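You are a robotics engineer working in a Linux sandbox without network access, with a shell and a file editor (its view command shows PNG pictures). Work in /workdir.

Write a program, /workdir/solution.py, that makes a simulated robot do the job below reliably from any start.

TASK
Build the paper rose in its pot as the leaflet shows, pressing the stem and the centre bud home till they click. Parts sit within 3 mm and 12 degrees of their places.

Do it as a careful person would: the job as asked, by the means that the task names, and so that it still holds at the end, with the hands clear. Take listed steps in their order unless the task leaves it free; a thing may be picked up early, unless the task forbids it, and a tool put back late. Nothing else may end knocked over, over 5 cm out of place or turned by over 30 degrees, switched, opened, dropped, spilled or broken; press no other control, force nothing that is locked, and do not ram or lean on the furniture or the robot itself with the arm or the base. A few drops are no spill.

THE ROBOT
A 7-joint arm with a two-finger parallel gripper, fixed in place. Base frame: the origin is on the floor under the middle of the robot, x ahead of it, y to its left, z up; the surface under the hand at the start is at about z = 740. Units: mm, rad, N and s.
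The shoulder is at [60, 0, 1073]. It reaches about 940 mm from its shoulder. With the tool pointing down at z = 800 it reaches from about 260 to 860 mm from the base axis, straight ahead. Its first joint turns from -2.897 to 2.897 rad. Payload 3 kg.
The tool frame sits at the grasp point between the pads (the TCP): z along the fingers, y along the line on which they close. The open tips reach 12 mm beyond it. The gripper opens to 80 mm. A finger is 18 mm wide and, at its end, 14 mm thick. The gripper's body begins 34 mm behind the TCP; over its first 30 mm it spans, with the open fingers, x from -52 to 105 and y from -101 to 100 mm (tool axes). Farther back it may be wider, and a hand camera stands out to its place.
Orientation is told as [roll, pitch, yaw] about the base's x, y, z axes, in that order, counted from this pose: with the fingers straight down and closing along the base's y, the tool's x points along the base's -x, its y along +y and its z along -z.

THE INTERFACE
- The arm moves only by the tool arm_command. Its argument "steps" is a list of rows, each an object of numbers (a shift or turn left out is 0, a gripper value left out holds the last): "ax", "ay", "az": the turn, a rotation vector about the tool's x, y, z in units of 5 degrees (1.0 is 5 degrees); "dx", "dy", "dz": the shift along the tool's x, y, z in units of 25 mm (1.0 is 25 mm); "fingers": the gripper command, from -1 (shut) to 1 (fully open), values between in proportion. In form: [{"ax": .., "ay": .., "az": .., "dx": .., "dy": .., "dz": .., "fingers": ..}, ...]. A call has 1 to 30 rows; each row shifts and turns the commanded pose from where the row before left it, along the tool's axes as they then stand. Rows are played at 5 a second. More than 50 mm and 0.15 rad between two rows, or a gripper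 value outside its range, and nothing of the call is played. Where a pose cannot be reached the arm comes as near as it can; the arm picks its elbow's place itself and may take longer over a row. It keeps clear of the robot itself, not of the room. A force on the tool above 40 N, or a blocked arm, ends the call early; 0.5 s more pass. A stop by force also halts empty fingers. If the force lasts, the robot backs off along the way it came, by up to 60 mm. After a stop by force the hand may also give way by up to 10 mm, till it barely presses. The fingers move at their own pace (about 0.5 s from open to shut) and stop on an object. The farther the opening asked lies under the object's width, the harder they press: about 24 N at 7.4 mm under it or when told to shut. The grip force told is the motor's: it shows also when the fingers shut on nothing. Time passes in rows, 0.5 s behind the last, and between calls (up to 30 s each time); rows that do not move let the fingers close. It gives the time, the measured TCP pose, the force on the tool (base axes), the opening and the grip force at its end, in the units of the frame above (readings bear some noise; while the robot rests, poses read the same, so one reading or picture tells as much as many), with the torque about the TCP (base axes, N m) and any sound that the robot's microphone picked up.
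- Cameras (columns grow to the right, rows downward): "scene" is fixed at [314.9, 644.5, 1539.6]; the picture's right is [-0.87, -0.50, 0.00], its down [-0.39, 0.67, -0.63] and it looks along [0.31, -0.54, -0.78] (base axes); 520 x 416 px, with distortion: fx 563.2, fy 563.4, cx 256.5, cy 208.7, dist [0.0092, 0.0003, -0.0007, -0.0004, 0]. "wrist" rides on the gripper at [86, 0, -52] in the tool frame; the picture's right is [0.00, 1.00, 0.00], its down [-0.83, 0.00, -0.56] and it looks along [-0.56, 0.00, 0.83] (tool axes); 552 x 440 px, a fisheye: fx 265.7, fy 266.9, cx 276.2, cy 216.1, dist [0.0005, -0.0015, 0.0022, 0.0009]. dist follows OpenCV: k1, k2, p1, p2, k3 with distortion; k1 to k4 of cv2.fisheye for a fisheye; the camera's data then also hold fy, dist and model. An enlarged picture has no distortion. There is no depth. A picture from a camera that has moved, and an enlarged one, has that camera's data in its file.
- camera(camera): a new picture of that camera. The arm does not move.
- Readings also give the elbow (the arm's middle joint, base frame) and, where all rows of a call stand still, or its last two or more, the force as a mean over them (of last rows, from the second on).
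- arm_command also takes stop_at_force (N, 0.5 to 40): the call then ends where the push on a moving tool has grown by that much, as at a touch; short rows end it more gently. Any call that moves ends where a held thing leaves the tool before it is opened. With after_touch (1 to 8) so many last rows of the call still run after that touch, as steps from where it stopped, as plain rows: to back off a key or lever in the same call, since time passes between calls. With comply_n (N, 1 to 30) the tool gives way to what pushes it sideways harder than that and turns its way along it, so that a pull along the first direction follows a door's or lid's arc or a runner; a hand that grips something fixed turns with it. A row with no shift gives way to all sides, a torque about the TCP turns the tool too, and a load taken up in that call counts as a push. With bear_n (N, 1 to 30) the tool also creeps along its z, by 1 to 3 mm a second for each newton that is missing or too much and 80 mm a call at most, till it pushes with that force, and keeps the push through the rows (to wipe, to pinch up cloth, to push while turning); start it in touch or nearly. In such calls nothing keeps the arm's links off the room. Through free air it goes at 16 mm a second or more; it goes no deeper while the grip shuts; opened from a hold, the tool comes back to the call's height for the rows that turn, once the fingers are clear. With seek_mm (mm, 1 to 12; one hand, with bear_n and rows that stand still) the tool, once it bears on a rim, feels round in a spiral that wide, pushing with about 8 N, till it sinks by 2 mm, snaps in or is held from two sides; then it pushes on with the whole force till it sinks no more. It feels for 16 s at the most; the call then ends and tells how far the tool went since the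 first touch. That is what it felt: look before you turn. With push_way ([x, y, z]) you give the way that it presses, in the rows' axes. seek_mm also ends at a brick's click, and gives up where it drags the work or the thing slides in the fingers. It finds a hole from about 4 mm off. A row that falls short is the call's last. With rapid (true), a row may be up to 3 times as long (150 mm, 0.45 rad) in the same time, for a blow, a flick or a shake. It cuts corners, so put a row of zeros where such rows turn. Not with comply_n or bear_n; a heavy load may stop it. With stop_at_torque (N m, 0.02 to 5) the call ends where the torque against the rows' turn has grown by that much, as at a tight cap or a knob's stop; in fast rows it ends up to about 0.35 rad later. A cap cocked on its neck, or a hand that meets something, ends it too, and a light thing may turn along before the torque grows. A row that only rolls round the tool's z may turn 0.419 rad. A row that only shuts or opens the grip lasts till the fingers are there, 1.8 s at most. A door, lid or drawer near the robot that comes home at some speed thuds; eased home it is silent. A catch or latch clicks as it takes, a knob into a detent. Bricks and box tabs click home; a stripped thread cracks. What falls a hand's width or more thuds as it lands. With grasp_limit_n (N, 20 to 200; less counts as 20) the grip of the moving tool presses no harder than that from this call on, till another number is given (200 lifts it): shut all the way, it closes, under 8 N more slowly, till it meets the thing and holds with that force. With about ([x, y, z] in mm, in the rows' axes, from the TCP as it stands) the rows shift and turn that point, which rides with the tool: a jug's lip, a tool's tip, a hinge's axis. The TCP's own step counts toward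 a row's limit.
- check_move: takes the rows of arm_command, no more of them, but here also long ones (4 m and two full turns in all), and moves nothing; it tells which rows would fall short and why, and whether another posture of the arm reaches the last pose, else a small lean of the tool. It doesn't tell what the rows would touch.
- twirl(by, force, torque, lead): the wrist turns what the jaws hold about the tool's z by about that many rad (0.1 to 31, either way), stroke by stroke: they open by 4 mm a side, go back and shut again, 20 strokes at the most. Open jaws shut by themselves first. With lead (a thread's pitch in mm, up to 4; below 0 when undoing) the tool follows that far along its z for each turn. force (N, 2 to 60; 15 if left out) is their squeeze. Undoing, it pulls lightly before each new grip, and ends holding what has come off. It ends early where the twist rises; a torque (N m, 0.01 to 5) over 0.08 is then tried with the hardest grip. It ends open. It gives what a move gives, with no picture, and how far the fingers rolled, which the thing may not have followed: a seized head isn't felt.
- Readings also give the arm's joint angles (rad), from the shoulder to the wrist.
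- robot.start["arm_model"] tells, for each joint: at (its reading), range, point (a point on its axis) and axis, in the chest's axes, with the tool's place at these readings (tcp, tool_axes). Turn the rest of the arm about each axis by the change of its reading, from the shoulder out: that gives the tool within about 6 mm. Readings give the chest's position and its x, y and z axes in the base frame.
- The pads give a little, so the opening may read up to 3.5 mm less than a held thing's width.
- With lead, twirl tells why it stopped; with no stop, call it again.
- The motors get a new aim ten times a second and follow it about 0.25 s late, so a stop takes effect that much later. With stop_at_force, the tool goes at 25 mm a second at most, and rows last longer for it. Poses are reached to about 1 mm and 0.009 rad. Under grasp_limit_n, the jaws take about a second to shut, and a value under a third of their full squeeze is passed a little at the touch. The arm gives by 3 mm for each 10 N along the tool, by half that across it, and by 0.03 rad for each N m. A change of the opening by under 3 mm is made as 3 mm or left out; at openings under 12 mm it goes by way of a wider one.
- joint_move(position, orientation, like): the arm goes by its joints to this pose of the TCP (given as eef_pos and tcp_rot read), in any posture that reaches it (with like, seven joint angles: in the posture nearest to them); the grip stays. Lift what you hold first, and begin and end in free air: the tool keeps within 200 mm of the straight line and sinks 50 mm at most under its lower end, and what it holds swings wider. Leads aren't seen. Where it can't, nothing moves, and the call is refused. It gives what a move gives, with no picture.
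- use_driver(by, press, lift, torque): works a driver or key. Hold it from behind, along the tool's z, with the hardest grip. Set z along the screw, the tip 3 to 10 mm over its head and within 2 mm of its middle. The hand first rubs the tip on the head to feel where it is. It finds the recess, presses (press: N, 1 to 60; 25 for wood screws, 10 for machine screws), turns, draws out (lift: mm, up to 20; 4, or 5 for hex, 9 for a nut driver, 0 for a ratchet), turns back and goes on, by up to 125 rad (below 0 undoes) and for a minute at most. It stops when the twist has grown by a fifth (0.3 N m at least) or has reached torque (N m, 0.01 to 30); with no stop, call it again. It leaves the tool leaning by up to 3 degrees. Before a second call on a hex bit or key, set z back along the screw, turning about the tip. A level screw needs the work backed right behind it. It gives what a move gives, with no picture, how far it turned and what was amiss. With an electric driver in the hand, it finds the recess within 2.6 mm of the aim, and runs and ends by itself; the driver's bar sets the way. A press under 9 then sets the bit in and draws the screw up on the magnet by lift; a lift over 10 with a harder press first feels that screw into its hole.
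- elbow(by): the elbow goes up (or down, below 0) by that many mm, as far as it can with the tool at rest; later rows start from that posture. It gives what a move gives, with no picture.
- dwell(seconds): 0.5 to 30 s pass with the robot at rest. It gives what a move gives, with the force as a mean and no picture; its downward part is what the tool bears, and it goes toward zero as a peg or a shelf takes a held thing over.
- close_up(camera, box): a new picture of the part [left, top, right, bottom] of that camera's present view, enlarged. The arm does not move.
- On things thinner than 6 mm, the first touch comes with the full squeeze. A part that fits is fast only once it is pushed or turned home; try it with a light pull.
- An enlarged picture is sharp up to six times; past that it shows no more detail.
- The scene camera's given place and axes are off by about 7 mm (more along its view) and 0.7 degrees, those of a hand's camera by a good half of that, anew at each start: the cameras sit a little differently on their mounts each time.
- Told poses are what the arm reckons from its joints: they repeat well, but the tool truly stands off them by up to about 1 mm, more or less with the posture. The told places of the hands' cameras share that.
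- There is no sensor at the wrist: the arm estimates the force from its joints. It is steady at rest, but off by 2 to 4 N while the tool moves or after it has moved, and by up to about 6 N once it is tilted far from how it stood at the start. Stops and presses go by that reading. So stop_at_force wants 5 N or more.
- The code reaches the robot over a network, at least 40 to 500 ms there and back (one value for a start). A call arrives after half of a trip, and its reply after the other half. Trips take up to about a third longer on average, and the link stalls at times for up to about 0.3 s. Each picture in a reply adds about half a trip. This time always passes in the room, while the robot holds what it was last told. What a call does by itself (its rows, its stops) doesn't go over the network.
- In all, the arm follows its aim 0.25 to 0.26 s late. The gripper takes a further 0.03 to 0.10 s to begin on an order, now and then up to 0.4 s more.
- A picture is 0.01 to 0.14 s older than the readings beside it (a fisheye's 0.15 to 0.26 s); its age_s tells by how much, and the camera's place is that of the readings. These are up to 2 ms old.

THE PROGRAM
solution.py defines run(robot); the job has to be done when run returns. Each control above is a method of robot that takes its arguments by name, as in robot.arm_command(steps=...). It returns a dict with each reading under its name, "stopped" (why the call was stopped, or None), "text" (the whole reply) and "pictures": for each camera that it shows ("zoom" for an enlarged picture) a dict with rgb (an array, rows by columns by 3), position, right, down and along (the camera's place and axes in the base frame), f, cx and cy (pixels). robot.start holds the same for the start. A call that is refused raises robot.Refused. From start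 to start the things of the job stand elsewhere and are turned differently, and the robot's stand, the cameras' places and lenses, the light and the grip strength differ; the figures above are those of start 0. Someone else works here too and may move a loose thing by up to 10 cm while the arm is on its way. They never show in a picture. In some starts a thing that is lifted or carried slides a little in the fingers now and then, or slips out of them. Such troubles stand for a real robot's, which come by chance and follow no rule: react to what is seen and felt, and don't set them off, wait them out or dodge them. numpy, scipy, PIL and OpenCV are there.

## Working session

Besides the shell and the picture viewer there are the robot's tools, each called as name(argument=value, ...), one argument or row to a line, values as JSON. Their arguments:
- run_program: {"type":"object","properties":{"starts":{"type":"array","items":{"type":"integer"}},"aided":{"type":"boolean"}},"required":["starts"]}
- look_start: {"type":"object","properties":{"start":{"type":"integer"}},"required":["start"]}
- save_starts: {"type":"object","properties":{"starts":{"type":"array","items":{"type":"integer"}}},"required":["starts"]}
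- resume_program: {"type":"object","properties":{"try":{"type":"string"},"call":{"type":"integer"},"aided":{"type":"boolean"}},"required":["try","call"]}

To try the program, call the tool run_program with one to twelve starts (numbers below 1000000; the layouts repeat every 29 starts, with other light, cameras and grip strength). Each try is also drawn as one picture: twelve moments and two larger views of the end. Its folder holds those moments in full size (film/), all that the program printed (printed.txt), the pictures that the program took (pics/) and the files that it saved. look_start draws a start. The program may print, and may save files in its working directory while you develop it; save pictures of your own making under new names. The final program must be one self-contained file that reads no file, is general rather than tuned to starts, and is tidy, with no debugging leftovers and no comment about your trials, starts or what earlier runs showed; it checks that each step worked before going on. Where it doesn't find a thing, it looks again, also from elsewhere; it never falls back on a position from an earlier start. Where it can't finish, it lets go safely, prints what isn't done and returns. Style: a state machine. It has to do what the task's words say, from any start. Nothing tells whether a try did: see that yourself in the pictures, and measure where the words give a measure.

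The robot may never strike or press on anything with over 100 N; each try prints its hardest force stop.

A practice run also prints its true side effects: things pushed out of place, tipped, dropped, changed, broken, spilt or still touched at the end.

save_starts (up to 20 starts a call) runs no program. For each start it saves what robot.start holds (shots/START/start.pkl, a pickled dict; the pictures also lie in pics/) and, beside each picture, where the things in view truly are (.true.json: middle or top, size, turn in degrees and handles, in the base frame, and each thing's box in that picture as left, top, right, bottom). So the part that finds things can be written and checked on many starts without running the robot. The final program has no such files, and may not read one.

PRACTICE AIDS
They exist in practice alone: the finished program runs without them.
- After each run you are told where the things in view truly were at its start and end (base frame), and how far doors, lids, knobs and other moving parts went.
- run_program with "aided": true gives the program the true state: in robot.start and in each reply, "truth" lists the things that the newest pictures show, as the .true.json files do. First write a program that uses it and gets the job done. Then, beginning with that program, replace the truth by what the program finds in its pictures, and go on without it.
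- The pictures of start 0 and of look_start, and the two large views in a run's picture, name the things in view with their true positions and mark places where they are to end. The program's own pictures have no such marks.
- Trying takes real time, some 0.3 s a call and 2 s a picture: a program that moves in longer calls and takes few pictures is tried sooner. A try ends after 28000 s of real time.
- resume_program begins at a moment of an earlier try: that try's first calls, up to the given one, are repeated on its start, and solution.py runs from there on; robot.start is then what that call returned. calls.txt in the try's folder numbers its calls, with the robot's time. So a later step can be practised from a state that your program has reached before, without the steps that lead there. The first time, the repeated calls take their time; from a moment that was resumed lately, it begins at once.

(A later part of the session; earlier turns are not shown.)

```bash
cd /workdir; cat src/m5_plan.py
```

```text
# ---------------------------------------------------------------- ways and viewpoints

def tool_rotations(leans, yaws):
    """Tool rotations for every lean (level turn vector) and yaw."""
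    return (turn(leans)[:, None] @ yawed(np.asarray(yaws)) @ HAND_DOWN).reshape(-1, 3, 3)


def outward_leans(point, degrees):
    """Leans that point the fingers away from the robot, or towards it if below 0."""
    return np.outer(rad(degrees), yawed(bearing(point)) @ [0, -1, 0])


class Pilot:
    """Takes the hand from place to place and to viewpoints without touching anything."""

    def __init__(self, arm, eye, site):
        self.arm, self.eye, self.site = arm, eye, site
        self.load = np.zeros((0, 3))

    def points(self):
        return np.r_[hand_points(self.arm.width), self.load]

    def route(self, goal, room):
        """A clear way to the goal, or None: the waypoints up, the posture to swing to, and the waypoints down
        from there. A short way runs straight, with no swing."""
        arm, points = self.arm, self.points()
        level, ends = self.site.board[2, 3], np.stack([arm.aim, goal])
        least = min(room.gap(ends, points, room.tight).min(), 3) - 1
        (posture,), (strain,) = arm.postures(goal[None])
        if np.isinf(strain):
            return None
        if abs(posture - arm.joints).max() < 0.7 and room.gap(between(*ends, 10), points, room.wide).min() > 10:
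            return [], None, [goal]
        top = ends[:, 2, 3].max()
        for height, inward in ((top, 0), (top + 35, 0), (level + 190, 0), (level + 240, 0), (level + 240, 80),
                               (level + 330, 140)):
            over = shifted(ends, np.outer(np.maximum(height - ends[:, 2, 3], 0), UP))
            near = shifted(over, -inward * yawed(bearing(over[:, :3, 3]))[..., 0])
            legs = [np.r_[between(a, b, 10), between(b, c, 10)] for a, b, c in zip(ends, over, near)]
            if room.gap(np.concatenate(legs), points, room.tight).min() < least:
                continue
            (first, _), (last, strain) = arm.postures(near[:1], arm.joints), arm.postures(legs[1][::-3], posture)
            across = arm.kinematics(np.linspace(first[0], last[0], 60))[0]
            if (np.isfinite(np.r_[strain, arm.strain(legs[0][::-3])]).all()
                    and room.gap(across, points, room.wide).min() > 15):
                return [over[0], near[0]], last[0], [near[1], over[1], goal]
        return None

    def path(self, waypoints):
        """The rows' poses through the waypoints, with a pause at each corner."""
        legs = [np.r_[between(a, b, 30 if len(self.load) else 42), b[None]]
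                for a, b in zip([self.arm.aim] + waypoints, waypoints) if not np.allclose(a, b, atol=1e-3)]
        return np.concatenate(legs + [np.zeros((0, 4, 4))])

    def travel(self, goal, then=(), room=None):
        """Goes to the goal if it, and the poses that are to follow, can be reached; tells whether it did."""
        way = self.route(goal, room or Room(self.site))
        if way is None:
            return False
        up, posture, down = way
        if up:
            self.arm.follow(self.path(up))
            try:
                self.arm.swing(down[0], posture)
            except self.arm.robot.Refused:
                return False
        if not self.arm.can_follow(self.path(down + list(then))):
            return False
        self.arm.follow(self.path(down))
        return True

    def viewpoints(self, target, rotations, rows, distances, columns):
        """Tool poses that put the target at those angles of the picture: one group for each choice of
        rotation, row and distance, and in it one pose for each column."""
        mount = self.eye.mount
        row, distance, column = np.meshgrid(rad(rows), distances, rad(columns), indexing="ij")
        rays = np.stack([np.sin(column), np.cos(column) * np.sin(row), np.cos(column) * np.cos(row)], -1)
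        in_tool = carried(mount, (rays * distance[..., None]).reshape(-1, 3))
        tools = pose(rotations[:, None], target - in_tool @ flipped(rotations))
        return tools.reshape(-1, len(columns), 4, 4)

    def look(self, target, radius, groups, steep=rad(70), above=None, cost=0.0):
        """Takes pictures of the target from the best group of viewpoints; wide ones if there is no radius."""
        room, flat = Room(self.site), groups.reshape(-1, 4, 4)
        rays = (flat @ self.eye.mount)[:, :3, 3] - target
        elevation = np.arcsin(rays[:, 2] / norm(rays, axis=1))
        cost = (np.repeat(cost + np.zeros(len(groups)), groups.shape[1]) + 40 * abs(elevation - steep)
                + 10 * tool_tilt(flat) + 0.08 * norm(rays, axis=1)
                + 5 * abs(tool_coordinates(flat)[:, 6] - tool_coordinates(self.arm.aim)[6]))
        cost += np.where(room.gap(flat, self.points(), room.wide) > 8, 0, np.inf)
        if above is not None:
            cost += 60 * self.hidden(room, target, rays, radius, above)
        clear = np.isfinite(cost)
        cost[clear] += self.arm.strain(flat[clear])
        cost = cost.reshape(len(groups), -1).mean(1)
        for _ in range(12):
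            if np.isinf(cost.min()):
                break
            group, views = groups[cost.argmin()], []
            for tool in sorted(group, key=lambda frame: norm(frame[:3, 3] - self.arm.aim[:3, 3])):
                if not self.travel(tool, room=room):
                    break
                views.append(self.eye.zoom(target, radius) if radius else self.eye.wide())
            else:
                return views
            cost[cost.argmin()] = np.inf
            cost += 15 * (angle_between(groups[:, 0], group[0]) < 0.01)
        raise Setback("no viewpoint is in reach")

    def hidden(self, room, target, rays, radius, above):
        """The share of a disc round the target that things taller than `above` hide along each ray."""
        disc = target + np.r_[[[0, 0, 0]], yawed(np.arange(6) * np.pi / 3)[..., 0] * radius * 0.5]
        points = disc[:, None] + rays[:, None, None] * np.linspace(0.02, 0.9, 50)[:, None]
        local = carried(inv(self.site.board), points)
        tops = room.tight[self.site.cells(local)]
        return ((tops > local[..., 2]) & (tops > above - self.site.board[2, 3])).any(2).mean(1)

    def overview(self, x, y):
        """A wide picture from high over that place of the board."""
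        target = place_of(self.site.board, (x, y, 0))
        yaw = bearing(self.site.board[:3, 1])
        rotations = tool_rotations(outward_leans(target, [-15, -8, 0, 10, 20]), [yaw])
        return self.look(target, None, self.viewpoints(target, rotations, [-15], [350], [0]), rad(90))[0]

    def look_twice(self, target, radius, turned=0.0):
        """Two enlarged pictures of a thing on the table from either side of it."""
        yaws = bearing(target) + turned + rad([0, 45, -45, 90, -90, 135, 180])
        rotations = tool_rotations(outward_leans(target, [0, 15, 30]), yaws)
        groups = self.viewpoints(target, rotations, [-20, -8], [160, 200, 250], [-22, 22])
        return self.look(target, radius, groups, above=target[2] + 25)

    def look_like(self, target, radius, tool):
        """Two enlarged pictures with the hand turned much like that pose, so that the errors of both cancel."""
        lean, yaw = tool_coordinates(tool)[3:6], tool_coordinates(tool)[6]
        leans = np.r_[np.outer([1, 0.65, 0.3], lean), lean / 2 + outward_leans(target, [15])]
        rotations = tool_rotations(leans, yaw + rad([0, 35, -35]))
        groups = np.concatenate([self.viewpoints(target, rotations, [2, -14, -30], [135, 165, 210], columns)
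                                 for columns in ([-20, 20], [-36, 0], [0, 36])])
        askew = np.repeat([0, 6, 6], len(groups) // 3)
        return self.look(target, radius, groups, cost=60 * angle_between(groups[:, 0], tool) + askew)


# ---------------------------------------------------------------- grips

GAPE, WIDE_GAPE = 8, 24     # how much wider than a grip the fingers open: as a rule, and over a free spot
APPROACH = 40               # the length of the straight way in to a grip
SWEEP = 70                  # the longest push that brings a part into the open
END_ON = 0.88               # see Planner.end_on
FINGER_CORNERS = [(x * side, 0, z) for x, z in ((9, 12), (10.5, -7), (10.5, -30)) for side in (-1, 1)]


@dataclass
class Grip:
    tool: np.ndarray        # the tool's pose in the part's frame
    width: float
    cost: float


def box_gaps(tools, points, boxes):
    """For each tool pose, the least distance of the points from boxes that ride on the tool."""
    low, high = np.array(boxes, np.float32).transpose(1, 0, 2)[:, :, None]
    gaps = []
    for frame in inv(tools):
        local = carried(frame, points).astype(np.float32)
        gaps.append((np.maximum(np.maximum(low - local, local - high), 0) ** 2).sum(-1).min())
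    return np.sqrt(gaps)


def ranked(cost):
    """The indices of the finite costs, the lowest first."""
    return np.argsort(cost)[:np.isfinite(cost).sum()]


def yaw_error(part, home, frame):
    return wrapped(lean_and_yaw(home[:3, :3].T @ frame[:3, :3])[1], part.period)


def all_grips(part, frame, spot, endwise):
    """Poses of the tool in the part's frame for all ways to grip it at a spot, how poor each is, and a
    number that alike grips share. An endwise grip closes along the part's axis."""
    if part is CALYX:
        turns = np.arange(5) * FIFTH        # by the tips of two sepals
    elif part in LAYERS:
        turns = rad(np.arange(0, 180, 12))
    else:
        turns = rad(np.arange(0, 1 if endwise else 180, 15)) + (bearing(frame[2]) if tilt_of(frame) > 0.2 else 0)
    grid = np.meshgrid(turns, rad(np.arange(-180, 180, 5)), [0, np.pi], np.arange(-6, 7, 2.0),
                       np.arange(1, 10.1, 1.0), indexing="ij")
    turned, pitch, flip, aside, ahead = (values.ravel() for values in grid)
    rotations = turn([rad(90) * endwise, 0, 0]) @ turn(np.outer(pitch, [0, 1, 0])) @ HAND_DOWN @ yawed(flip)
    grips = pose(yawed(turned)) @ pose(rotations, spot) @ pose(place=-np.c_[aside, 0 * aside, ahead])
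    cost = 15 / (9 - abs(aside)) + 15 / (12 - ahead) + 15 * endwise + 8 * abs(aside) * (spot[0] > 0)
    cost += 2 * (tool_tilt(grips) / rad(30)) ** 2 + 2 * (tool_tilt(frame @ grips) / rad(25)) ** 2
    if part in LAYERS:
        cost += 30 * abs(wrapped(turned, FIFTH / 2))
    return grips, cost, np.arange(len(grips)) // grid[0][0, 0, 0].size * 2 + (ahead > 9)


def restings(part, hold, width):
    """Tool poses, pitched in steps, that set a held part on a level floor at the origin, and how poor each is for
    the next grip: it is best upright, and failing that lying. To get a part off its head, it may fall a little."""
    tools = pose(turn(np.outer(rad(np.arange(-60, 61, 5)), [0, 1, 0])) @ HAND_DOWN)
    frames = tools @ hold
    feet = place_of(frames, part.shape.middle)
    feet[:, 2] = carried(frames, part.shape.corners)[..., 2].min(1)
    body, fingers = [carried(tools, np.concatenate([list(product(*zip(*box))) for box in boxes]))[..., 2].min(1)
                     for boxes in (HAND_BOXES, finger_boxes(width))]
    fall = np.maximum(feet[:, 2] - np.minimum(body - 5, fingers), 0)
    tilt = tilt_of(frames)
    if part.period:
        cost = 80 * tilt + 300 * np.maximum(tilt - rad(75 if part is CALYX else 95), 0)
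    else:
        lying = 80 * abs(tilt - rad(90)) + 25
        cost = lying if part is STEM else np.minimum(80 * tilt, lying)
    cost += 5 * tool_tilt(tools) + np.where(fall < 15, 1.5 * fall, np.inf)
    return shifted(tools, fall[:, None] * UP - feet), cost


def push_starts(own, middle, axes, rotations, finger):
    """Tool poses that put a finger's points just behind a part's own, for a push along the first of the axes,
    and how poor each is: a flat face that meets the part low and in its middle is best."""
    tips, low, high = finger @ flipped(rotations) @ axes, own[:, 2].min(), own[:, 2].max()
    starts, cost = [], []
    for share in (0.45, 0.7):
        height = low + share * (high - low) - tips[..., 2].min(1)
        ahead = np.where(tips[..., 2] + height[:, None] < high, tips[..., 0], -np.inf)
        face = np.where(ahead > ahead.max(1, keepdims=True) - 2, tips[..., 1], np.nan)
        behind = ((own - middle) @ axes[:, 0]).min() - 3 - ahead.max(1)
        for aside in (-6, 0, 6):
            places = np.c_[behind, aside - np.nanmean(face, 1), height - middle[2]]
            starts.append(pose(rotations, middle + places @ axes.T))
            cost.append(20 * tool_tilt(starts[-1]) + 2 * abs(aside) + 40 * share - 2 * np.nanstd(face, 1))
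    return np.concatenate(starts), np.array(cost)


class Planner:
    """Chooses how to grip a part, how to hold it over the stem, and where to put it down."""

    def __init__(self, arm, eye, site):
        self.arm, self.eye, self.site = arm, eye, site

    def end_on(self, part, grips):
        """How nearly the camera looks along a held round part (a cosine); from there its tilt cannot be told."""
        sight = place_of(grips, self.eye.mount[:3, 3]) - part.grip
        return sight[..., 2] / norm(sight, axis=-1) * (not part.period)

    def picks(self, part, frame, spot, width, threading=False, endwise=False):
        """The grips at a spot that are clear and in reach where the part lies, the best first."""
        grips, cost, kind = all_grips(part, frame, spot, endwise)
        keep = tool_tilt(frame @ grips) < rad(56)
        if threading:
            spare = carried(grips, FINGER_CORNERS)[..., 2].min(1) - part.floor
            keep &= (spare > -0.01) & (tool_tilt(grips) < rad(101))
            cost += (part is BUD) * 8 / (abs(spare) + 1.5)
        grips, cost, kind = grips[keep], cost[keep], kind[keep]
        cost += threading * 4 * (tool_tilt(grips) / rad(50)) ** 4
        if threading:
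            end_on = self.end_on(part, grips)
            cost += np.where(end_on < END_ON - 0.04, 100 * np.maximum(end_on - 0.7, 0), np.inf)

        room, fingers = Room(self.site, (part, STEM)), finger_boxes(width + GAPE)
        tips = surface_points(fingers[::2] + finger_boxes(width)[::2], 5)
        gaps = room.gap(frame @ grips, tips[tips[:, 2] > 5], room.tight)
        cost += np.where(gaps > 0.6, 4 / np.maximum(gaps, 0.6), np.inf)
        clear = np.flatnonzero(np.isfinite(cost))
        cost[clear[room.gap(frame @ grips[clear], BODY_EDGES, room.tight) < 1.5]] = np.inf
        own = part.shape.points[:700]
        best = {}
        for index in ranked(cost):
            if kind[index] not in best and len(best) < 300:
                if box_gaps(grips[index][None], own, HAND_BOXES + fingers + finger_boxes(width + 2.5))[0] > 0.5:
                    best[kind[index]] = index
        grips, cost = grips[list(best.values())], cost[list(best.values())]

        tools = frame @ grips
        for back in (0, 10, 20, APPROACH):
            ways = tools @ pose(place=-back * UP)
            gaps = room.gap(ways, BODY_POINTS, room.tight)
            cost += np.where(gaps > 1.5, 30 / np.maximum(gaps, 1.5), np.inf)
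            cost[room.gap(ways, surface_points(fingers, 3.7), room.tight) < 0.3] = np.inf
            if part is not STEM:
                stem = carried(self.site.stem(), np.outer(np.arange(STEM_LENGTH + 1), UP))
                cost[box_gaps(ways, stem, HAND_BOXES + fingers) < 7] = np.inf
        cost += 0.3 * np.maximum(20 - room.gap(tools, BODY_POINTS, room.wide), 0)
        cost += np.maximum(self.arm.strain(tools), self.arm.strain(shifted(tools, 45 * UP)))
        return [Grip(grips[index], width, cost[index]) for index in ranked(cost)]

    def mountings(self, part, grips):
        """For each grip, the tool's poses with the part at the mouth in each of its turns, and their costs.
        The sprig may go on turned wrongly, as it can be pushed round afterwards."""
        yaws = rad(np.arange(0, 360, 18))
        wrong = abs(wrapped(yaws, part.period or yaws[1])) > 0.01
        if part is not SPRIG:
            yaws, wrong = yaws[~wrong], wrong[~wrong]
        tools = pose(self.site.pot[:3, :3] @ yawed(yaws + part.phase), self.site.mouth()) @ grips[:, None]
        flat, room = tools.reshape(-1, 4, 4), Room(self.site, (STEM,))
        low = shifted(flat, -(22 if part is STEM else 8) * UP)
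        cost = np.where(room.gap(low, BODY_POINTS, room.tight) > 5, 0, np.inf)
        cost += 0.2 * np.maximum(25 - room.gap(low, BODY_POINTS, room.wide), 0)
        clear = np.isfinite(cost)
        cost[clear] += np.max([self.arm.strain(shifted(flat[clear], rise * UP)) for rise in (-10, 60)], 0)
        cost += 1.5 * abs(tool_coordinates(flat)[:, 6] - bearing(flat[:, :3, 3]))
        return tools, cost.reshape(tools.shape[:2]) + 30 * wrong

    def grips(self, part, frame):
        """Grips with which the part can go straight on to the stem, the best first; else any that lift it."""
        grips = self.picks(part, frame, part.grip, part.width, threading=True)[:80]
        if grips:
            cost = [grip.cost for grip in grips] + self.mountings(part, np.array([g.tool for g in grips]))[1].min(1)
            grips = [grips[index] for index in ranked(cost)]
        if grips:
            return grips
        spots = [(part.grip, part.width)] + [(height * UP, width) for height, width in part.lifts]
        grips = [grip for spot, width in spots for grip in self.picks(part, frame, spot, width)]
        if part is BUD:
            grips += self.picks(part, frame, part.shape.middle, 32, endwise=True)
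        return sorted(grips, key=lambda grip: grip.cost + restings(part, inv(grip.tool), grip.width)[1].min())

    def depth(self, part, tool):
        """How far the tool can sink from that pose at the mouth before the hand comes near the rose."""
        depths = np.arange(0, self.site.mouth()[2] - self.site.home(part)[2, 3] - (3.4 if part is BUD else 1.5), 0.5)
        tools, room = shifted(tool, -np.outer(depths, UP)), Room(self.site, (STEM,))
        boxes = HAND_BOXES + finger_boxes(part.width - 3) + finger_boxes(part.width + GAPE)
        clear = (box_gaps(tools, self.site.rose_points(), boxes) > 0.6) & (room.gap(tools, BODY_POINTS, room.tight) > 4)
        clear &= np.repeat(np.isfinite(self.arm.strain(tools[::8])), 8)[:len(tools)]
        return depths[max(np.argmin(np.r_[clear, False]) - 1, 0)]

    def nudges(self, frame):
        """Arcs round the stem on which the shut fingertips push a leaf of the sprig to its place, the best first."""
        home, room = self.site.home(SPRIG), Room(self.site, (STEM, SPRIG))
        error = yaw_error(SPRIG, home, frame)
        turns = np.sign(error) * np.arange(0, abs(error) + rad(20), rad(3))[::-1]
        arcs, cost = [], []
        for leaf_yaw, lean, flip in product((0, np.pi), (25, 33), (0, np.pi)):
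            touch = pose(turn([0, rad(lean), 0]) @ HAND_DOWN @ yawed(flip), (28, 26 * np.sign(error), 22))
            arcs.append(home @ pose(yawed(leaf_yaw + turns)) @ touch)
            clear = room.gap(arcs[-1], BODY_POINTS, room.tight).min() > 5
            unbroken = abs(np.diff(tool_coordinates(arcs[-1])[:, 6])).max() < 1
            cost.append(self.arm.strain(arcs[-1]).max() + 0.1 * lean if clear and unbroken else np.inf)
        return [arcs[index] for index in ranked(np.array(cost))]

    def twists(self, part, frame):
        """Tool poses before and after turning a seated layer to its place by the tops of its petals, the best first."""
        home = self.site.home(part)
        yaws = FIFTH / 4 + FIFTH / 2 * np.arange(10)[:, None] + [yaw_error(part, home, frame), 0]
        tools = pose(home[:3, :3] @ yawed(yaws) @ HAND_DOWN, np.r_[frame[:2, 3], home[2, 3] + 20.5 + 12])
        flat, room = tools.reshape(-1, 4, 4), Room(self.site, PARTS)
        cost = self.arm.strain(flat) + 5 * abs(tool_coordinates(flat)[:, 6] - bearing(flat[:, :3, 3]))
        cost[room.gap(flat, BODY_POINTS, room.wide) < 8] = np.inf
        return tools[ranked(cost.reshape(-1, 2).max(1))]

    def sweeps(self, part, frame):
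        """Pushes that bring a part further into the open, the best first: the opening, and the tool's poses before
        and after. They are made with the shut fingertips, or with one finger of the open hand."""
        site, room = self.site, Room(self.site, (part,))
        own, middle = carried(frame, part.shape.points[:700]), place_of(frame, part.shape.middle)
        openness, pushes, cost = site.openness(room.bare), [], []
        leans = np.r_[[[0, 0, 0]], np.kron(rad([[10], [20], [30], [42]]), yawed(np.arange(12) * np.pi / 6)[..., 0])]
        rotations = tool_rotations(leans, rad(np.arange(0, 360, 15)))
        strain = self.arm.strain(pose(rotations, middle - 60 * yawed(bearing(middle))[:, 0]))
        rotations, strain = rotations[np.isfinite(strain)], strain[np.isfinite(strain)]
        for (opening, side), axes in product(((0, 0), (80, -1), (80, 1)), yawed(rad(np.arange(0, 360, 15)))):
            fingers = surface_points(finger_boxes(opening), 3.7)
            starts, poorness = push_starts(own, middle, axes, rotations, fingers[side * fingers[:, 1] >= 0])
            poorness, blocked = (poorness + strain).ravel() + opening / 8, False
            for shift in np.outer(np.arange(0, SWEEP + 1, 10), axes[:, 0]):
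                for points in (BODY_EDGES, fingers[::9], BODY_POINTS[::9], fingers, BODY_POINTS):
                    clear = np.flatnonzero(room.gap(shifted(starts, shift), points, room.tight) > 1.5)
                    clear = clear[::1 + len(clear) * len(points) // 500000]
                    starts, poorness = starts[clear], poorness[clear]
                if norm(shift) < 15:
                    continue
                blocked |= room.gap(pose(place=[shift]), own, room.bare)[0] < -6
                merit = openness[site.cells(site.on_board(middle + shift))] - 60 * blocked
                for index in ranked(poorness)[:12]:
                    pushes.append((opening, starts[index], shifted(starts[index], shift)))
                    cost.append(poorness[index] - merit)
        strain = self.arm.strain(np.reshape([push[1:] for push in pushes], (-1, 4, 4))).reshape(-1, 2).max(1)
        return [pushes[index] for index in ranked(cost + strain)]

    def put_downs(self, part, hold):
        """Tool poses that set the held part on a free spot of the board, the best first. A part that is to lie
        points its top at the robot, which suits a slanted grip."""
        room = Room(self.site)
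        free = ndimage.distance_transform_edt(room.bare == 0)[::8, ::8] * CELL
        spots = carried(self.site.board, np.stack([MAP_X, MAP_Y, 0 * MAP_X], -1)[::8, ::8])
        merit = np.minimum(free, 45) + 0.1 * np.minimum(self.site.distances(self.site.pot[:3, 3])[::8, ::8], 200)
        merit -= 0.1 * abs(norm(spots[..., :2], axis=-1) - 600)
        spots = spots.reshape(-1, 3)[np.argsort(-merit, axis=None)[:18:3]]
        tools, cost = restings(part, hold, self.arm.width)
        places = pose(yawed(rad(np.arange(0, 360, 30))), spots[:, None]).reshape(-1, 1, 4, 4)
        tools, cost = (places @ tools).reshape(-1, 4, 4), np.tile(cost, len(places))
        frames = tools @ hold
        cost += 10 * (frames[:, :3, 2] * yawed(bearing(frames[:, :3, 3]))[..., 0]).sum(1)
        clear = np.isfinite(cost) & (room.gap(tools, BODY_POINTS, room.tight) > 4)
        clear &= room.gap(tools, surface_points(finger_boxes(self.arm.width + WIDE_GAPE), 5), room.tight) > -0.5
        return tools[clear][ranked(cost[clear] + self.arm.strain(tools[clear]))]
```

```bash
cd /workdir; cat src/m4_site.py
```

```text
# ---------------------------------------------------------------- the work site

CELL = 2.0
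MAP_LOW, MAP_HIGH = np.array([-560, -520]), np.array([560, 440])
MAP_X, MAP_Y = np.meshgrid(*[np.arange(a, b + 1, CELL) for a, b in zip(MAP_LOW, MAP_HIGH)])
ON_BOARD = (abs(MAP_X) <= BOARD_SIZE[0] / 2) & (abs(MAP_Y) <= BOARD_SIZE[1] / 2)


def greenness(rgb):
    light = np.log(rgb.astype(np.float32) + 4)
    return np.clip(light[..., 1] - np.maximum(light[..., 0], light[..., 2]), -0.06, 0.1)


def find_rectangle(green, cell, angles):
    """The board in a top view of greenness: contrast of its outline, middle (cells), angle."""
    best = (-np.inf, None, None)
    middle = (np.array(green.shape[::-1]) - 1) / 2

    def total(image, grown):
        size = tuple(int(n) | 1 for n in np.round((BOARD_SIZE + 2 * grown) / cell))
        return cv2.boxFilter(image, -1, size, normalize=False, borderType=cv2.BORDER_CONSTANT)

    for angle in angles:
        warp = cv2.getRotationMatrix2D(tuple(middle), np.degrees(angle), 1)
        image = cv2.warpAffine(green, warp, green.shape[::-1])
        contrast = (total(image, 16) - 2 * total(image, 0) + total(image, -16)) * cell ** 2
        _, peak, _, spot = cv2.minMaxLoc(contrast / (32 * BOARD_SIZE.sum()))
        if peak > best[0]:
            best = (peak, cv2.invertAffineTransform(warp) @ [*spot, 1], angle)
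    return best


def board_from_afar(views, height):
    """A first pose of the board from pictures of the whole table, or None."""
    x, y = np.meshgrid(np.arange(-200, 1400, 4.0), np.arange(-1200, 1200, 4.0))
    points = np.stack([x, y, np.full_like(x, height)], -1)
    green, count = np.zeros(x.shape, np.float32), np.zeros(x.shape, np.float32)
    for view in views:
        pixels, seen = view_of(view, points)
        green += seen * greenness(sampled(view.rgb, pixels))
        count += seen
    contrast, spot, angle = find_rectangle(green / np.maximum(count, 1), 4, rad(np.arange(0, 180, 2.5)))
    if contrast < 0.05:
        return None
    place = points[0, 0] + np.r_[4 * spot, 0]
    facing_away = (yawed(angle)[:, 1] @ place) > 0
    return pose(yawed(angle + np.pi * (not facing_away)), place)


def view_of(view, points):
    """The pixels of points, and which of them lie in the picture and clear of the hand."""
    local = view.local(points)
    pixels = view.pixels(local)
    free = np.zeros(view.size[::-1], np.uint8)
    free[3:-3, 3:-3] = 255
    free[view.covered(view.blockers, 12)] = 0
    seen = (sampled(free, pixels) == 255) & (local[..., 2] > 0.52 * norm(local, axis=-1))
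    if len(view.blockers):
        seen &= local[..., 1] < 0.65 * local[..., 2]
    return pixels, seen


def colours(rgb, tint):
    """Redness and blueness against the board's own colour, and brightness, all as logarithms."""
    rgb = rgb.astype(np.float32) + 4
    light = np.log(rgb)
    return light[..., 0] - light[..., 1] - tint[0], light[..., 2] - light[..., 1] - tint[1], np.log(rgb.mean(-1))


def colour_mask(colour, red, blue):
    if colour == "green":
        return (red < -0.17) & (blue < -0.48)
    if colour == "white":
        return (red > -0.04) & (red < 0.2) & (blue < -0.06) & (blue > -0.28)
    if colour == "cream":
        return (red > 0) & (red < 0.5) & (blue < -0.28)
    return (red > (0.25 if colour == "pink" else 0.55)) & (blue > -0.25)


@dataclass
class Blob:
    """A patch of one colour in a top view that may be a part."""
    colour: str
    place: np.ndarray
    size: np.ndarray
    heading: float
    hue: tuple
    doubt: float
    steepness: float

    def frame(self, part, board):
        """A rough pose of the part if this is it: upright, but for a stem, which cannot stand."""
        rotation = board[:3, :3] @ yawed(self.heading) @ turn([0, rad(90) * (part is STEM), 0])
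        return pose(rotation, self.place - rotation @ part.shape.middle)

    def mismatch(self, part):
        red, blue = self.hue
        if self.colour != (part.colour if part.colour in ("green", "white", "cream") else "pink"):
            return 100.0
        hue = {"pink": max(red - 0.65, 0) / 0.1, "magenta": max(0.27 * red + 0.08 - blue, 0.8 - red, 0) / 0.1,
               "red": max(blue - 0.25 * red, 0.8 - red, 0) / 0.1}.get(part.colour, 0)
        sizes = [part.size] + [(20, 18)] * (part is BUD)
        size = min(norm(np.log(self.size / size) / [0.14, 0.2]) for size in sizes)
        return min(np.hypot(size, hue) + self.doubt, 100.0)


def patches(mask, are_round):
    """Each patch of a mask, a little grown, with a box round it. Round things that touch are told apart."""
    labels, _ = ndimage.label(ndimage.binary_dilation(mask, iterations=1 if are_round else 2))
    for index, box in enumerate(ndimage.find_objects(labels), 1):
        box = tuple(slice(max(side.start - 5, 0), side.stop + 5) for side in box)
        patch = labels[box] == index
        depth = ndimage.gaussian_filter(ndimage.distance_transform_edt(ndimage.binary_fill_holes(patch)), 0.7)
        middles = np.argwhere((depth == ndimage.maximum_filter(depth, 15)) & (depth > 4))
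        if are_round and len(middles) > 1 and np.ptp(middles, axis=0).max() > 8:
            for middle in middles:
                yield box, norm(np.indices(patch.shape).T - middle, axis=-1).T < depth[tuple(middle)] + 1.5
        else:
            yield box, patch


class TopView:
    """A wide picture, redrawn over the map at the height of the board's top."""

    def __init__(self, view, board):
        self.view = view
        self.points = carried(board, np.stack([MAP_X, MAP_Y, 0 * MAP_X], -1))
        pixels, self.seen = view_of(view, self.points)
        self.rgb = sampled(view.rgb, pixels)
        rays = view.camera[:3, 3] - self.points
        self.steepness = self.seen * rays[..., 2] / norm(rays, axis=-1)

    def tint(self):
        red, blue, _ = colours(self.rgb[self.seen & ON_BOARD], (0, 0))
        return np.median(red), np.median(blue)

    def read_colours(self, tint):
        """Marks what is bare mat or bare board."""
        self.red, self.blue, light = colours(self.rgb, tint)
        grain = 3 * np.exp(-light)
        mat = np.hypot(self.red + 0.26, self.blue + 0.2) < 0.11 + grain
        level = np.clip(40 * (light - 0.5 * mat), 0, 255).astype(np.uint8)
        self.bright = level - cv2.medianBlur(level, 61).astype(float) > 40 * 0.3
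        grey = np.hypot(self.red, self.blue) < 0.13 + grain
        board = grey & ON_BOARD & ~(self.bright & (self.blue < -0.05))
        edge = ndimage.binary_dilation(ON_BOARD, iterations=3) & ~ndimage.binary_erosion(ON_BOARD, iterations=3)
        mixed = edge & (self.red < 0.1) & (abs(self.blue - 0.77 * self.red) < 0.11)
        self.bare = mat | board | mixed

    def blobs(self):
        for colour in ("green", "white", "cream", "pink"):
            mask = colour_mask(colour, self.red, self.blue) & (self.steepness > 0.55)
            if colour == "white":
                mask = ndimage.binary_closing(mask & ~self.bare, iterations=2)
            if colour != "green":
                mask = ndimage.binary_opening(mask, iterations=2)
            for box, grown in patches(mask, colour != "green"):
                own = grown & mask[box]
                if not 25 < own.sum() < 2000:
                    continue
                ring = ndimage.binary_dilation(grown, iterations=4) & ~ndimage.binary_dilation(grown, iterations=1)
                doubt = 6 * (~self.bare[box][ring]).mean() + 6 * (~self.seen[box][ring]).mean()
                cells = np.c_[MAP_X[box][own], MAP_Y[box][own]]
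                axes = np.linalg.eigh(np.cov(cells.T))[1][:, ::-1]
                steepness = self.steepness[box][own].mean()
                place = self.points[box][own].mean(0)
                ray = self.view.camera[:3, 3] - place
                place = place + ray / ray[2] * (12 - BOARD_THICKNESS * (not ON_BOARD[box][own].any()))
                yield Blob(colour, place, np.ptp(cells @ axes, axis=0) + 1, bearing(axes[:, 0]),
                           (np.median(self.red[box][own]), np.median(self.blue[box][own])), doubt, steepness)


def leaflet_edge(covered):
    """The ends of the leaflet's foot: the longest straight front of what stands behind the board, or None."""
    behind = ndimage.binary_opening(covered & (MAP_Y > BOARD_SIZE[1] / 2 + 4), np.ones((15, 3)))
    x, y = MAP_X[0], np.where(behind.any(0), MAP_Y[behind.argmax(0), 0], np.nan)
    best = []
    for i in range(0, len(x) - 100, 5):
        slope = (y[i + 100] - y[i]) / (x[i + 100] - x[i])
        on_line = abs(y[i] + slope * (x - x[i]) - y) < 4
        runs, _ = ndimage.label(ndimage.binary_closing(on_line, iterations=12) | on_line)
        chosen = np.flatnonzero(on_line & (runs == runs[i]))
        best = max(best, chosen, key=len)
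    if len(best) * CELL < 280:
        return None
    ends = x[best[[0, -1]]]
    return np.c_[ends, np.polyval(np.polyfit(x[best], y[best], 1), ends)]


class Site:
    """The board's pose and a map of heights over it, for keeping the hand clear of things."""

    def __init__(self, board):
        self.board, self.loose, self.placed = board, {}, {}
        self.set_board(board)
        self.leaflet = np.array([[-280.0, 150], [280, 150]])
        self.clutter = np.zeros_like(MAP_X)
        self.covered = np.zeros_like(ON_BOARD)
        self.tint = np.zeros(2)

    def set_board(self, board):
        self.placed = {part: board @ inv(self.board) @ frame for part, frame in self.placed.items()}
        self.board = board
        self.pot = pose(board[:3, :3], place_of(board, POT_ON_BOARD))

    def trace_board(self, views):
        """Improves the board's pose from wide pictures taken over it."""
        tops = [TopView(view, self.board) for view in views]
        weights = [top.steepness ** 8 for top in tops]
        green = sum(greenness(top.rgb) * weight for top, weight in zip(tops, weights)) / (sum(weights) + 1e-9)
        contrast, spot, angle = find_rectangle(green.astype(np.float32), CELL, rad(np.arange(-5, 5.1, 0.5)))
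        if contrast < 0.05:
            raise Setback("the board is not where it seemed to be")
        self.set_board(self.board @ pose(yawed(angle), np.r_[MAP_LOW + CELL * spot, 0]))

    def survey(self, views):
        """Maps the leaflet and other clutter from wide pictures; returns the blobs that may be parts."""
        tops = [TopView(view, self.board) for view in views]
        self.tint = np.array(max(tops, key=lambda top: top.steepness[ON_BOARD].sum()).tint())
        for top in tops:
            top.read_colours(self.tint)
        steep = np.array([top.steepness > 0.55 for top in tops])
        self.covered = steep.any(0) & ~(steep & [top.bare for top in tops]).any(0)
        edge = leaflet_edge(self.covered)
        if edge is not None:
            self.leaflet = edge
        blobs = []
        printed = self.leaflet_heights() > 30
        found = [blob for top in tops for blob in top.blobs()
                 if not (printed[self.cells(self.on_board(blob.place))] or self.is_rose(blob, top.view))]
        for blob in sorted(found, key=lambda blob: blob.doubt - 8 * blob.steepness):
            if all(norm((blob.place - other.place)[:2]) > 22 or blob.colour != other.colour for other in blobs):
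                blobs.append(blob)
        return blobs

    def is_rose(self, blob, view):
        """Whether the line of sight to the blob passes through the pot or what stands in it."""
        ray = view.camera[:3, 3] - blob.place
        top = 90 if self.placed else 0
        heights = self.pot[2, 3] + np.linspace(-POT_HEIGHT + 10, top, 12) - blob.place[2]
        offsets = norm((blob.place + np.outer(heights / ray[2], ray) - self.pot[:3, 3])[:, :2], axis=1)
        return (offsets < np.where(heights < POT_HEIGHT, 44, 5 + 26 * (len(self.placed) > 3))).any()

    def map_clutter(self):
        """Gives heights to all that the survey saw, but for the parts and fixtures that have their own."""
        covered = self.covered & (self.distances(self.pot[:3, 3]) > 62 + 25 * bool(self.placed))
        covered &= ~ndimage.binary_dilation(np.isfinite(self.leaflet_heights()), iterations=3)
        for part, frame in self.loose.items():
            covered &= self.distances(place_of(frame, part.shape.middle)) > min(part.size[0], 88) / 2 + 7
        covered = ndimage.binary_opening(covered, np.ones((2, 2)))
        depth = ndimage.distance_transform_edt(covered) * CELL
        self.clutter = np.where(covered, np.clip(1.5 * depth + 4, 11, 85), 0)

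    def on_board(self, point):
        return place_of(inv(self.board), point)

    def distances(self, point):
        x, y, _ = self.on_board(point)
        return np.hypot(MAP_X - x, MAP_Y - y)

    def leaflet_heights(self):
        start, end = self.leaflet
        x, y = (end - start) / norm(end - start)
        along = (MAP_X - start[0]) * x + (MAP_Y - start[1]) * y
        behind = (MAP_Y - start[1]) * x - (MAP_X - start[0]) * y
        inside = (along > -8) & (along < norm(end - start) + 8) & (behind > -4) & (behind < 210)
        return np.where(inside, np.minimum(1.9 * behind - BOARD_THICKNESS, 265), -np.inf)

    def heights(self, without=()):
        """Heights over the board's top of all that stands there, but for some parts."""
        heights = np.where(ON_BOARD, 0.0, -BOARD_THICKNESS) + self.clutter
        heights = np.maximum(heights, self.leaflet_heights())
        heights[self.distances(place_of(self.board, HOLDER_ON_BOARD)) < 13] = 21
        for peg in PEGS_ON_BOARD:
            heights[self.distances(place_of(self.board, peg)) < 3.5] = 8
        for radius, top in ((50, 12), (47, POT_HEIGHT)):
            heights[self.distances(self.pot[:3, 3]) < radius] = top
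        for part, frame in {**self.loose, **self.placed}.items():
            if part not in without:
                points = carried(inv(self.board) @ frame, part.shape.points)
                np.maximum.at(heights, self.cells(points), points[:, 2])
        return heights.astype(np.float32)

    def openness(self, heights):
        """For each cell, how well a part that lay there could be got at: least so between pot and leaflet."""
        free = ndimage.distance_transform_edt(heights + self.clutter < 10) * CELL
        aside = np.hypot(MAP_X - POT_ON_BOARD[0], np.minimum(MAP_Y - POT_ON_BOARD[1], 0))
        beyond = np.maximum(self.distances(np.zeros(3)) - 780, 0)
        return np.minimum(free, 50) + np.minimum(aside, 150) + 15 * ON_BOARD - 0.4 * beyond

    def levels(self, point, radius):
        """The lowest and the highest bare surface within that radius of the point."""
        if self.is_over_pot(point):
            return self.pot[2, 3] + np.array([-1.1, 0.6])
        on_board = ON_BOARD[self.distances(point) < radius]
        return self.board[2, 3] - BOARD_THICKNESS * np.array([not on_board.all(), not on_board.any()])

    def perches(self, part, point):
        """Poses in which a calyx that is seen about that point may have been caught by a leaf, either way up."""
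        if part is not CALYX or not self.is_over_pot(point):
            return []
        return [self.placed[SPRIG] @ pose(yawed(side)) @ pose(turn([0, rad(-22), 0]), (19, 0, 25))
                @ pose(turn([flip, 0, 0]) @ yawed(yaw)) @ pose(place=-part.shape.middle)
                for side, flip, yaw in product((0, np.pi), (0, np.pi), np.arange(6) * FIFTH / 6)]

    def rested(self, part, frame):
        """The pose of a part, raised if it seems to sink a little into the table or the board."""
        points = carried(inv(self.board) @ frame, part.shape.corners)
        on_board = (abs(points[:, :2]) < BOARD_SIZE / 2 - 3).all(1)
        sunk = -(points[:, 2] + BOARD_THICKNESS * ~on_board).min()
        return shifted(frame, sunk * UP) if 0 < sunk < 3 else frame

    def stem(self):
        return self.placed[STEM] if self.placed else self.loose[STEM]

    def mouth(self):
        """Where the next part begins to go on: the stem's tip, or the hole in the pot."""
        if self.placed:
            return place_of(self.placed[STEM], STEM_LENGTH * UP)
        return self.pot[:3, 3] - 3 * UP

    def off_stem(self, point):
        return norm((point - self.mouth())[:2])

    def is_on_stem(self, frame):
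        return self.off_stem(frame[:3, 3]) < 5

    def is_over_pot(self, point):
        return self.off_stem(point) < 50 and point[2] > self.pot[2, 3] - 5

    def in_sight(self):
        """The placed parts that can turn on the stem and are not hidden under the petals."""
        return {part for part in LAYERS if part in self.placed} or {SPRIG, CALYX} & set(self.placed)

    def home(self, part):
        return pose(self.pot[:3, :3] @ yawed(part.phase), np.r_[self.mouth()[:2], self.pot[2, 3] + part.seat])

    def before_last(self):
        """The site as it will be when all parts but the last are in place."""
        site = copy(self)
        site.placed = {part: self.home(part) for part in PARTS[:-1]}
        site.loose = {}
        return site

    def rose(self, without=()):
        """The mesh of the pot and of what is in place on it."""
        meshes = [part.shape.mesh_at(frame) for part, frame in self.placed.items() if part not in without]
        return joined(meshes + [POT.mesh_at(self.pot)] * (POT not in without))

    def rose_points(self):
        return np.concatenate([carried(self.pot, POT.corners)]
                              + [carried(frame, part.shape.points[:900]) for part, frame in self.placed.items()])

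    @staticmethod
    def cells(points):
        index = np.clip((points[..., :2] - MAP_LOW) / CELL + 0.5, 0, (MAP_HIGH - MAP_LOW) / CELL).astype(np.intp)
        return index[..., 1], index[..., 0]


class Room:
    """Free space at one moment, at a tight and at a wide berth."""

    def __init__(self, site, without=()):
        self.site = site
        self.bare = site.heights(without)
        self.tight, self.wide = [cv2.dilate(self.bare, cv2.getStructuringElement(cv2.MORPH_ELLIPSE, (n, n)))
                                 for n in (3, 13)]

    def gap(self, frames, points, heights):
        """For each frame, the least height of the points that it carries over the map."""
        frames = (inv(self.site.board) @ frames).astype(np.float32)
        gaps = []
        for first in range(0, len(frames), 200):
            local = carried(frames[first:first + 200], points)
            gaps.append((local[..., 2] - heights[self.site.cells(local)]).min(1))
        return np.concatenate(gaps) if gaps else np.zeros(0)


BODY_POINTS = np.r_[surface_points(HAND_BOXES[:4], 7), surface_points(HAND_BOXES[4:], 17)]
BODY_EDGES = np.concatenate([np.linspace((x, low[1], high[2]), (x, high[1], high[2]), (high[1] - low[1]) // 17 + 1)
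                             for low, high in HAND_BOXES[:4] for x in (low[0], high[0])])


def hand_points(*openings):
    return np.concatenate([BODY_POINTS] + [surface_points(finger_boxes(opening), 3.7) for opening in openings])
```

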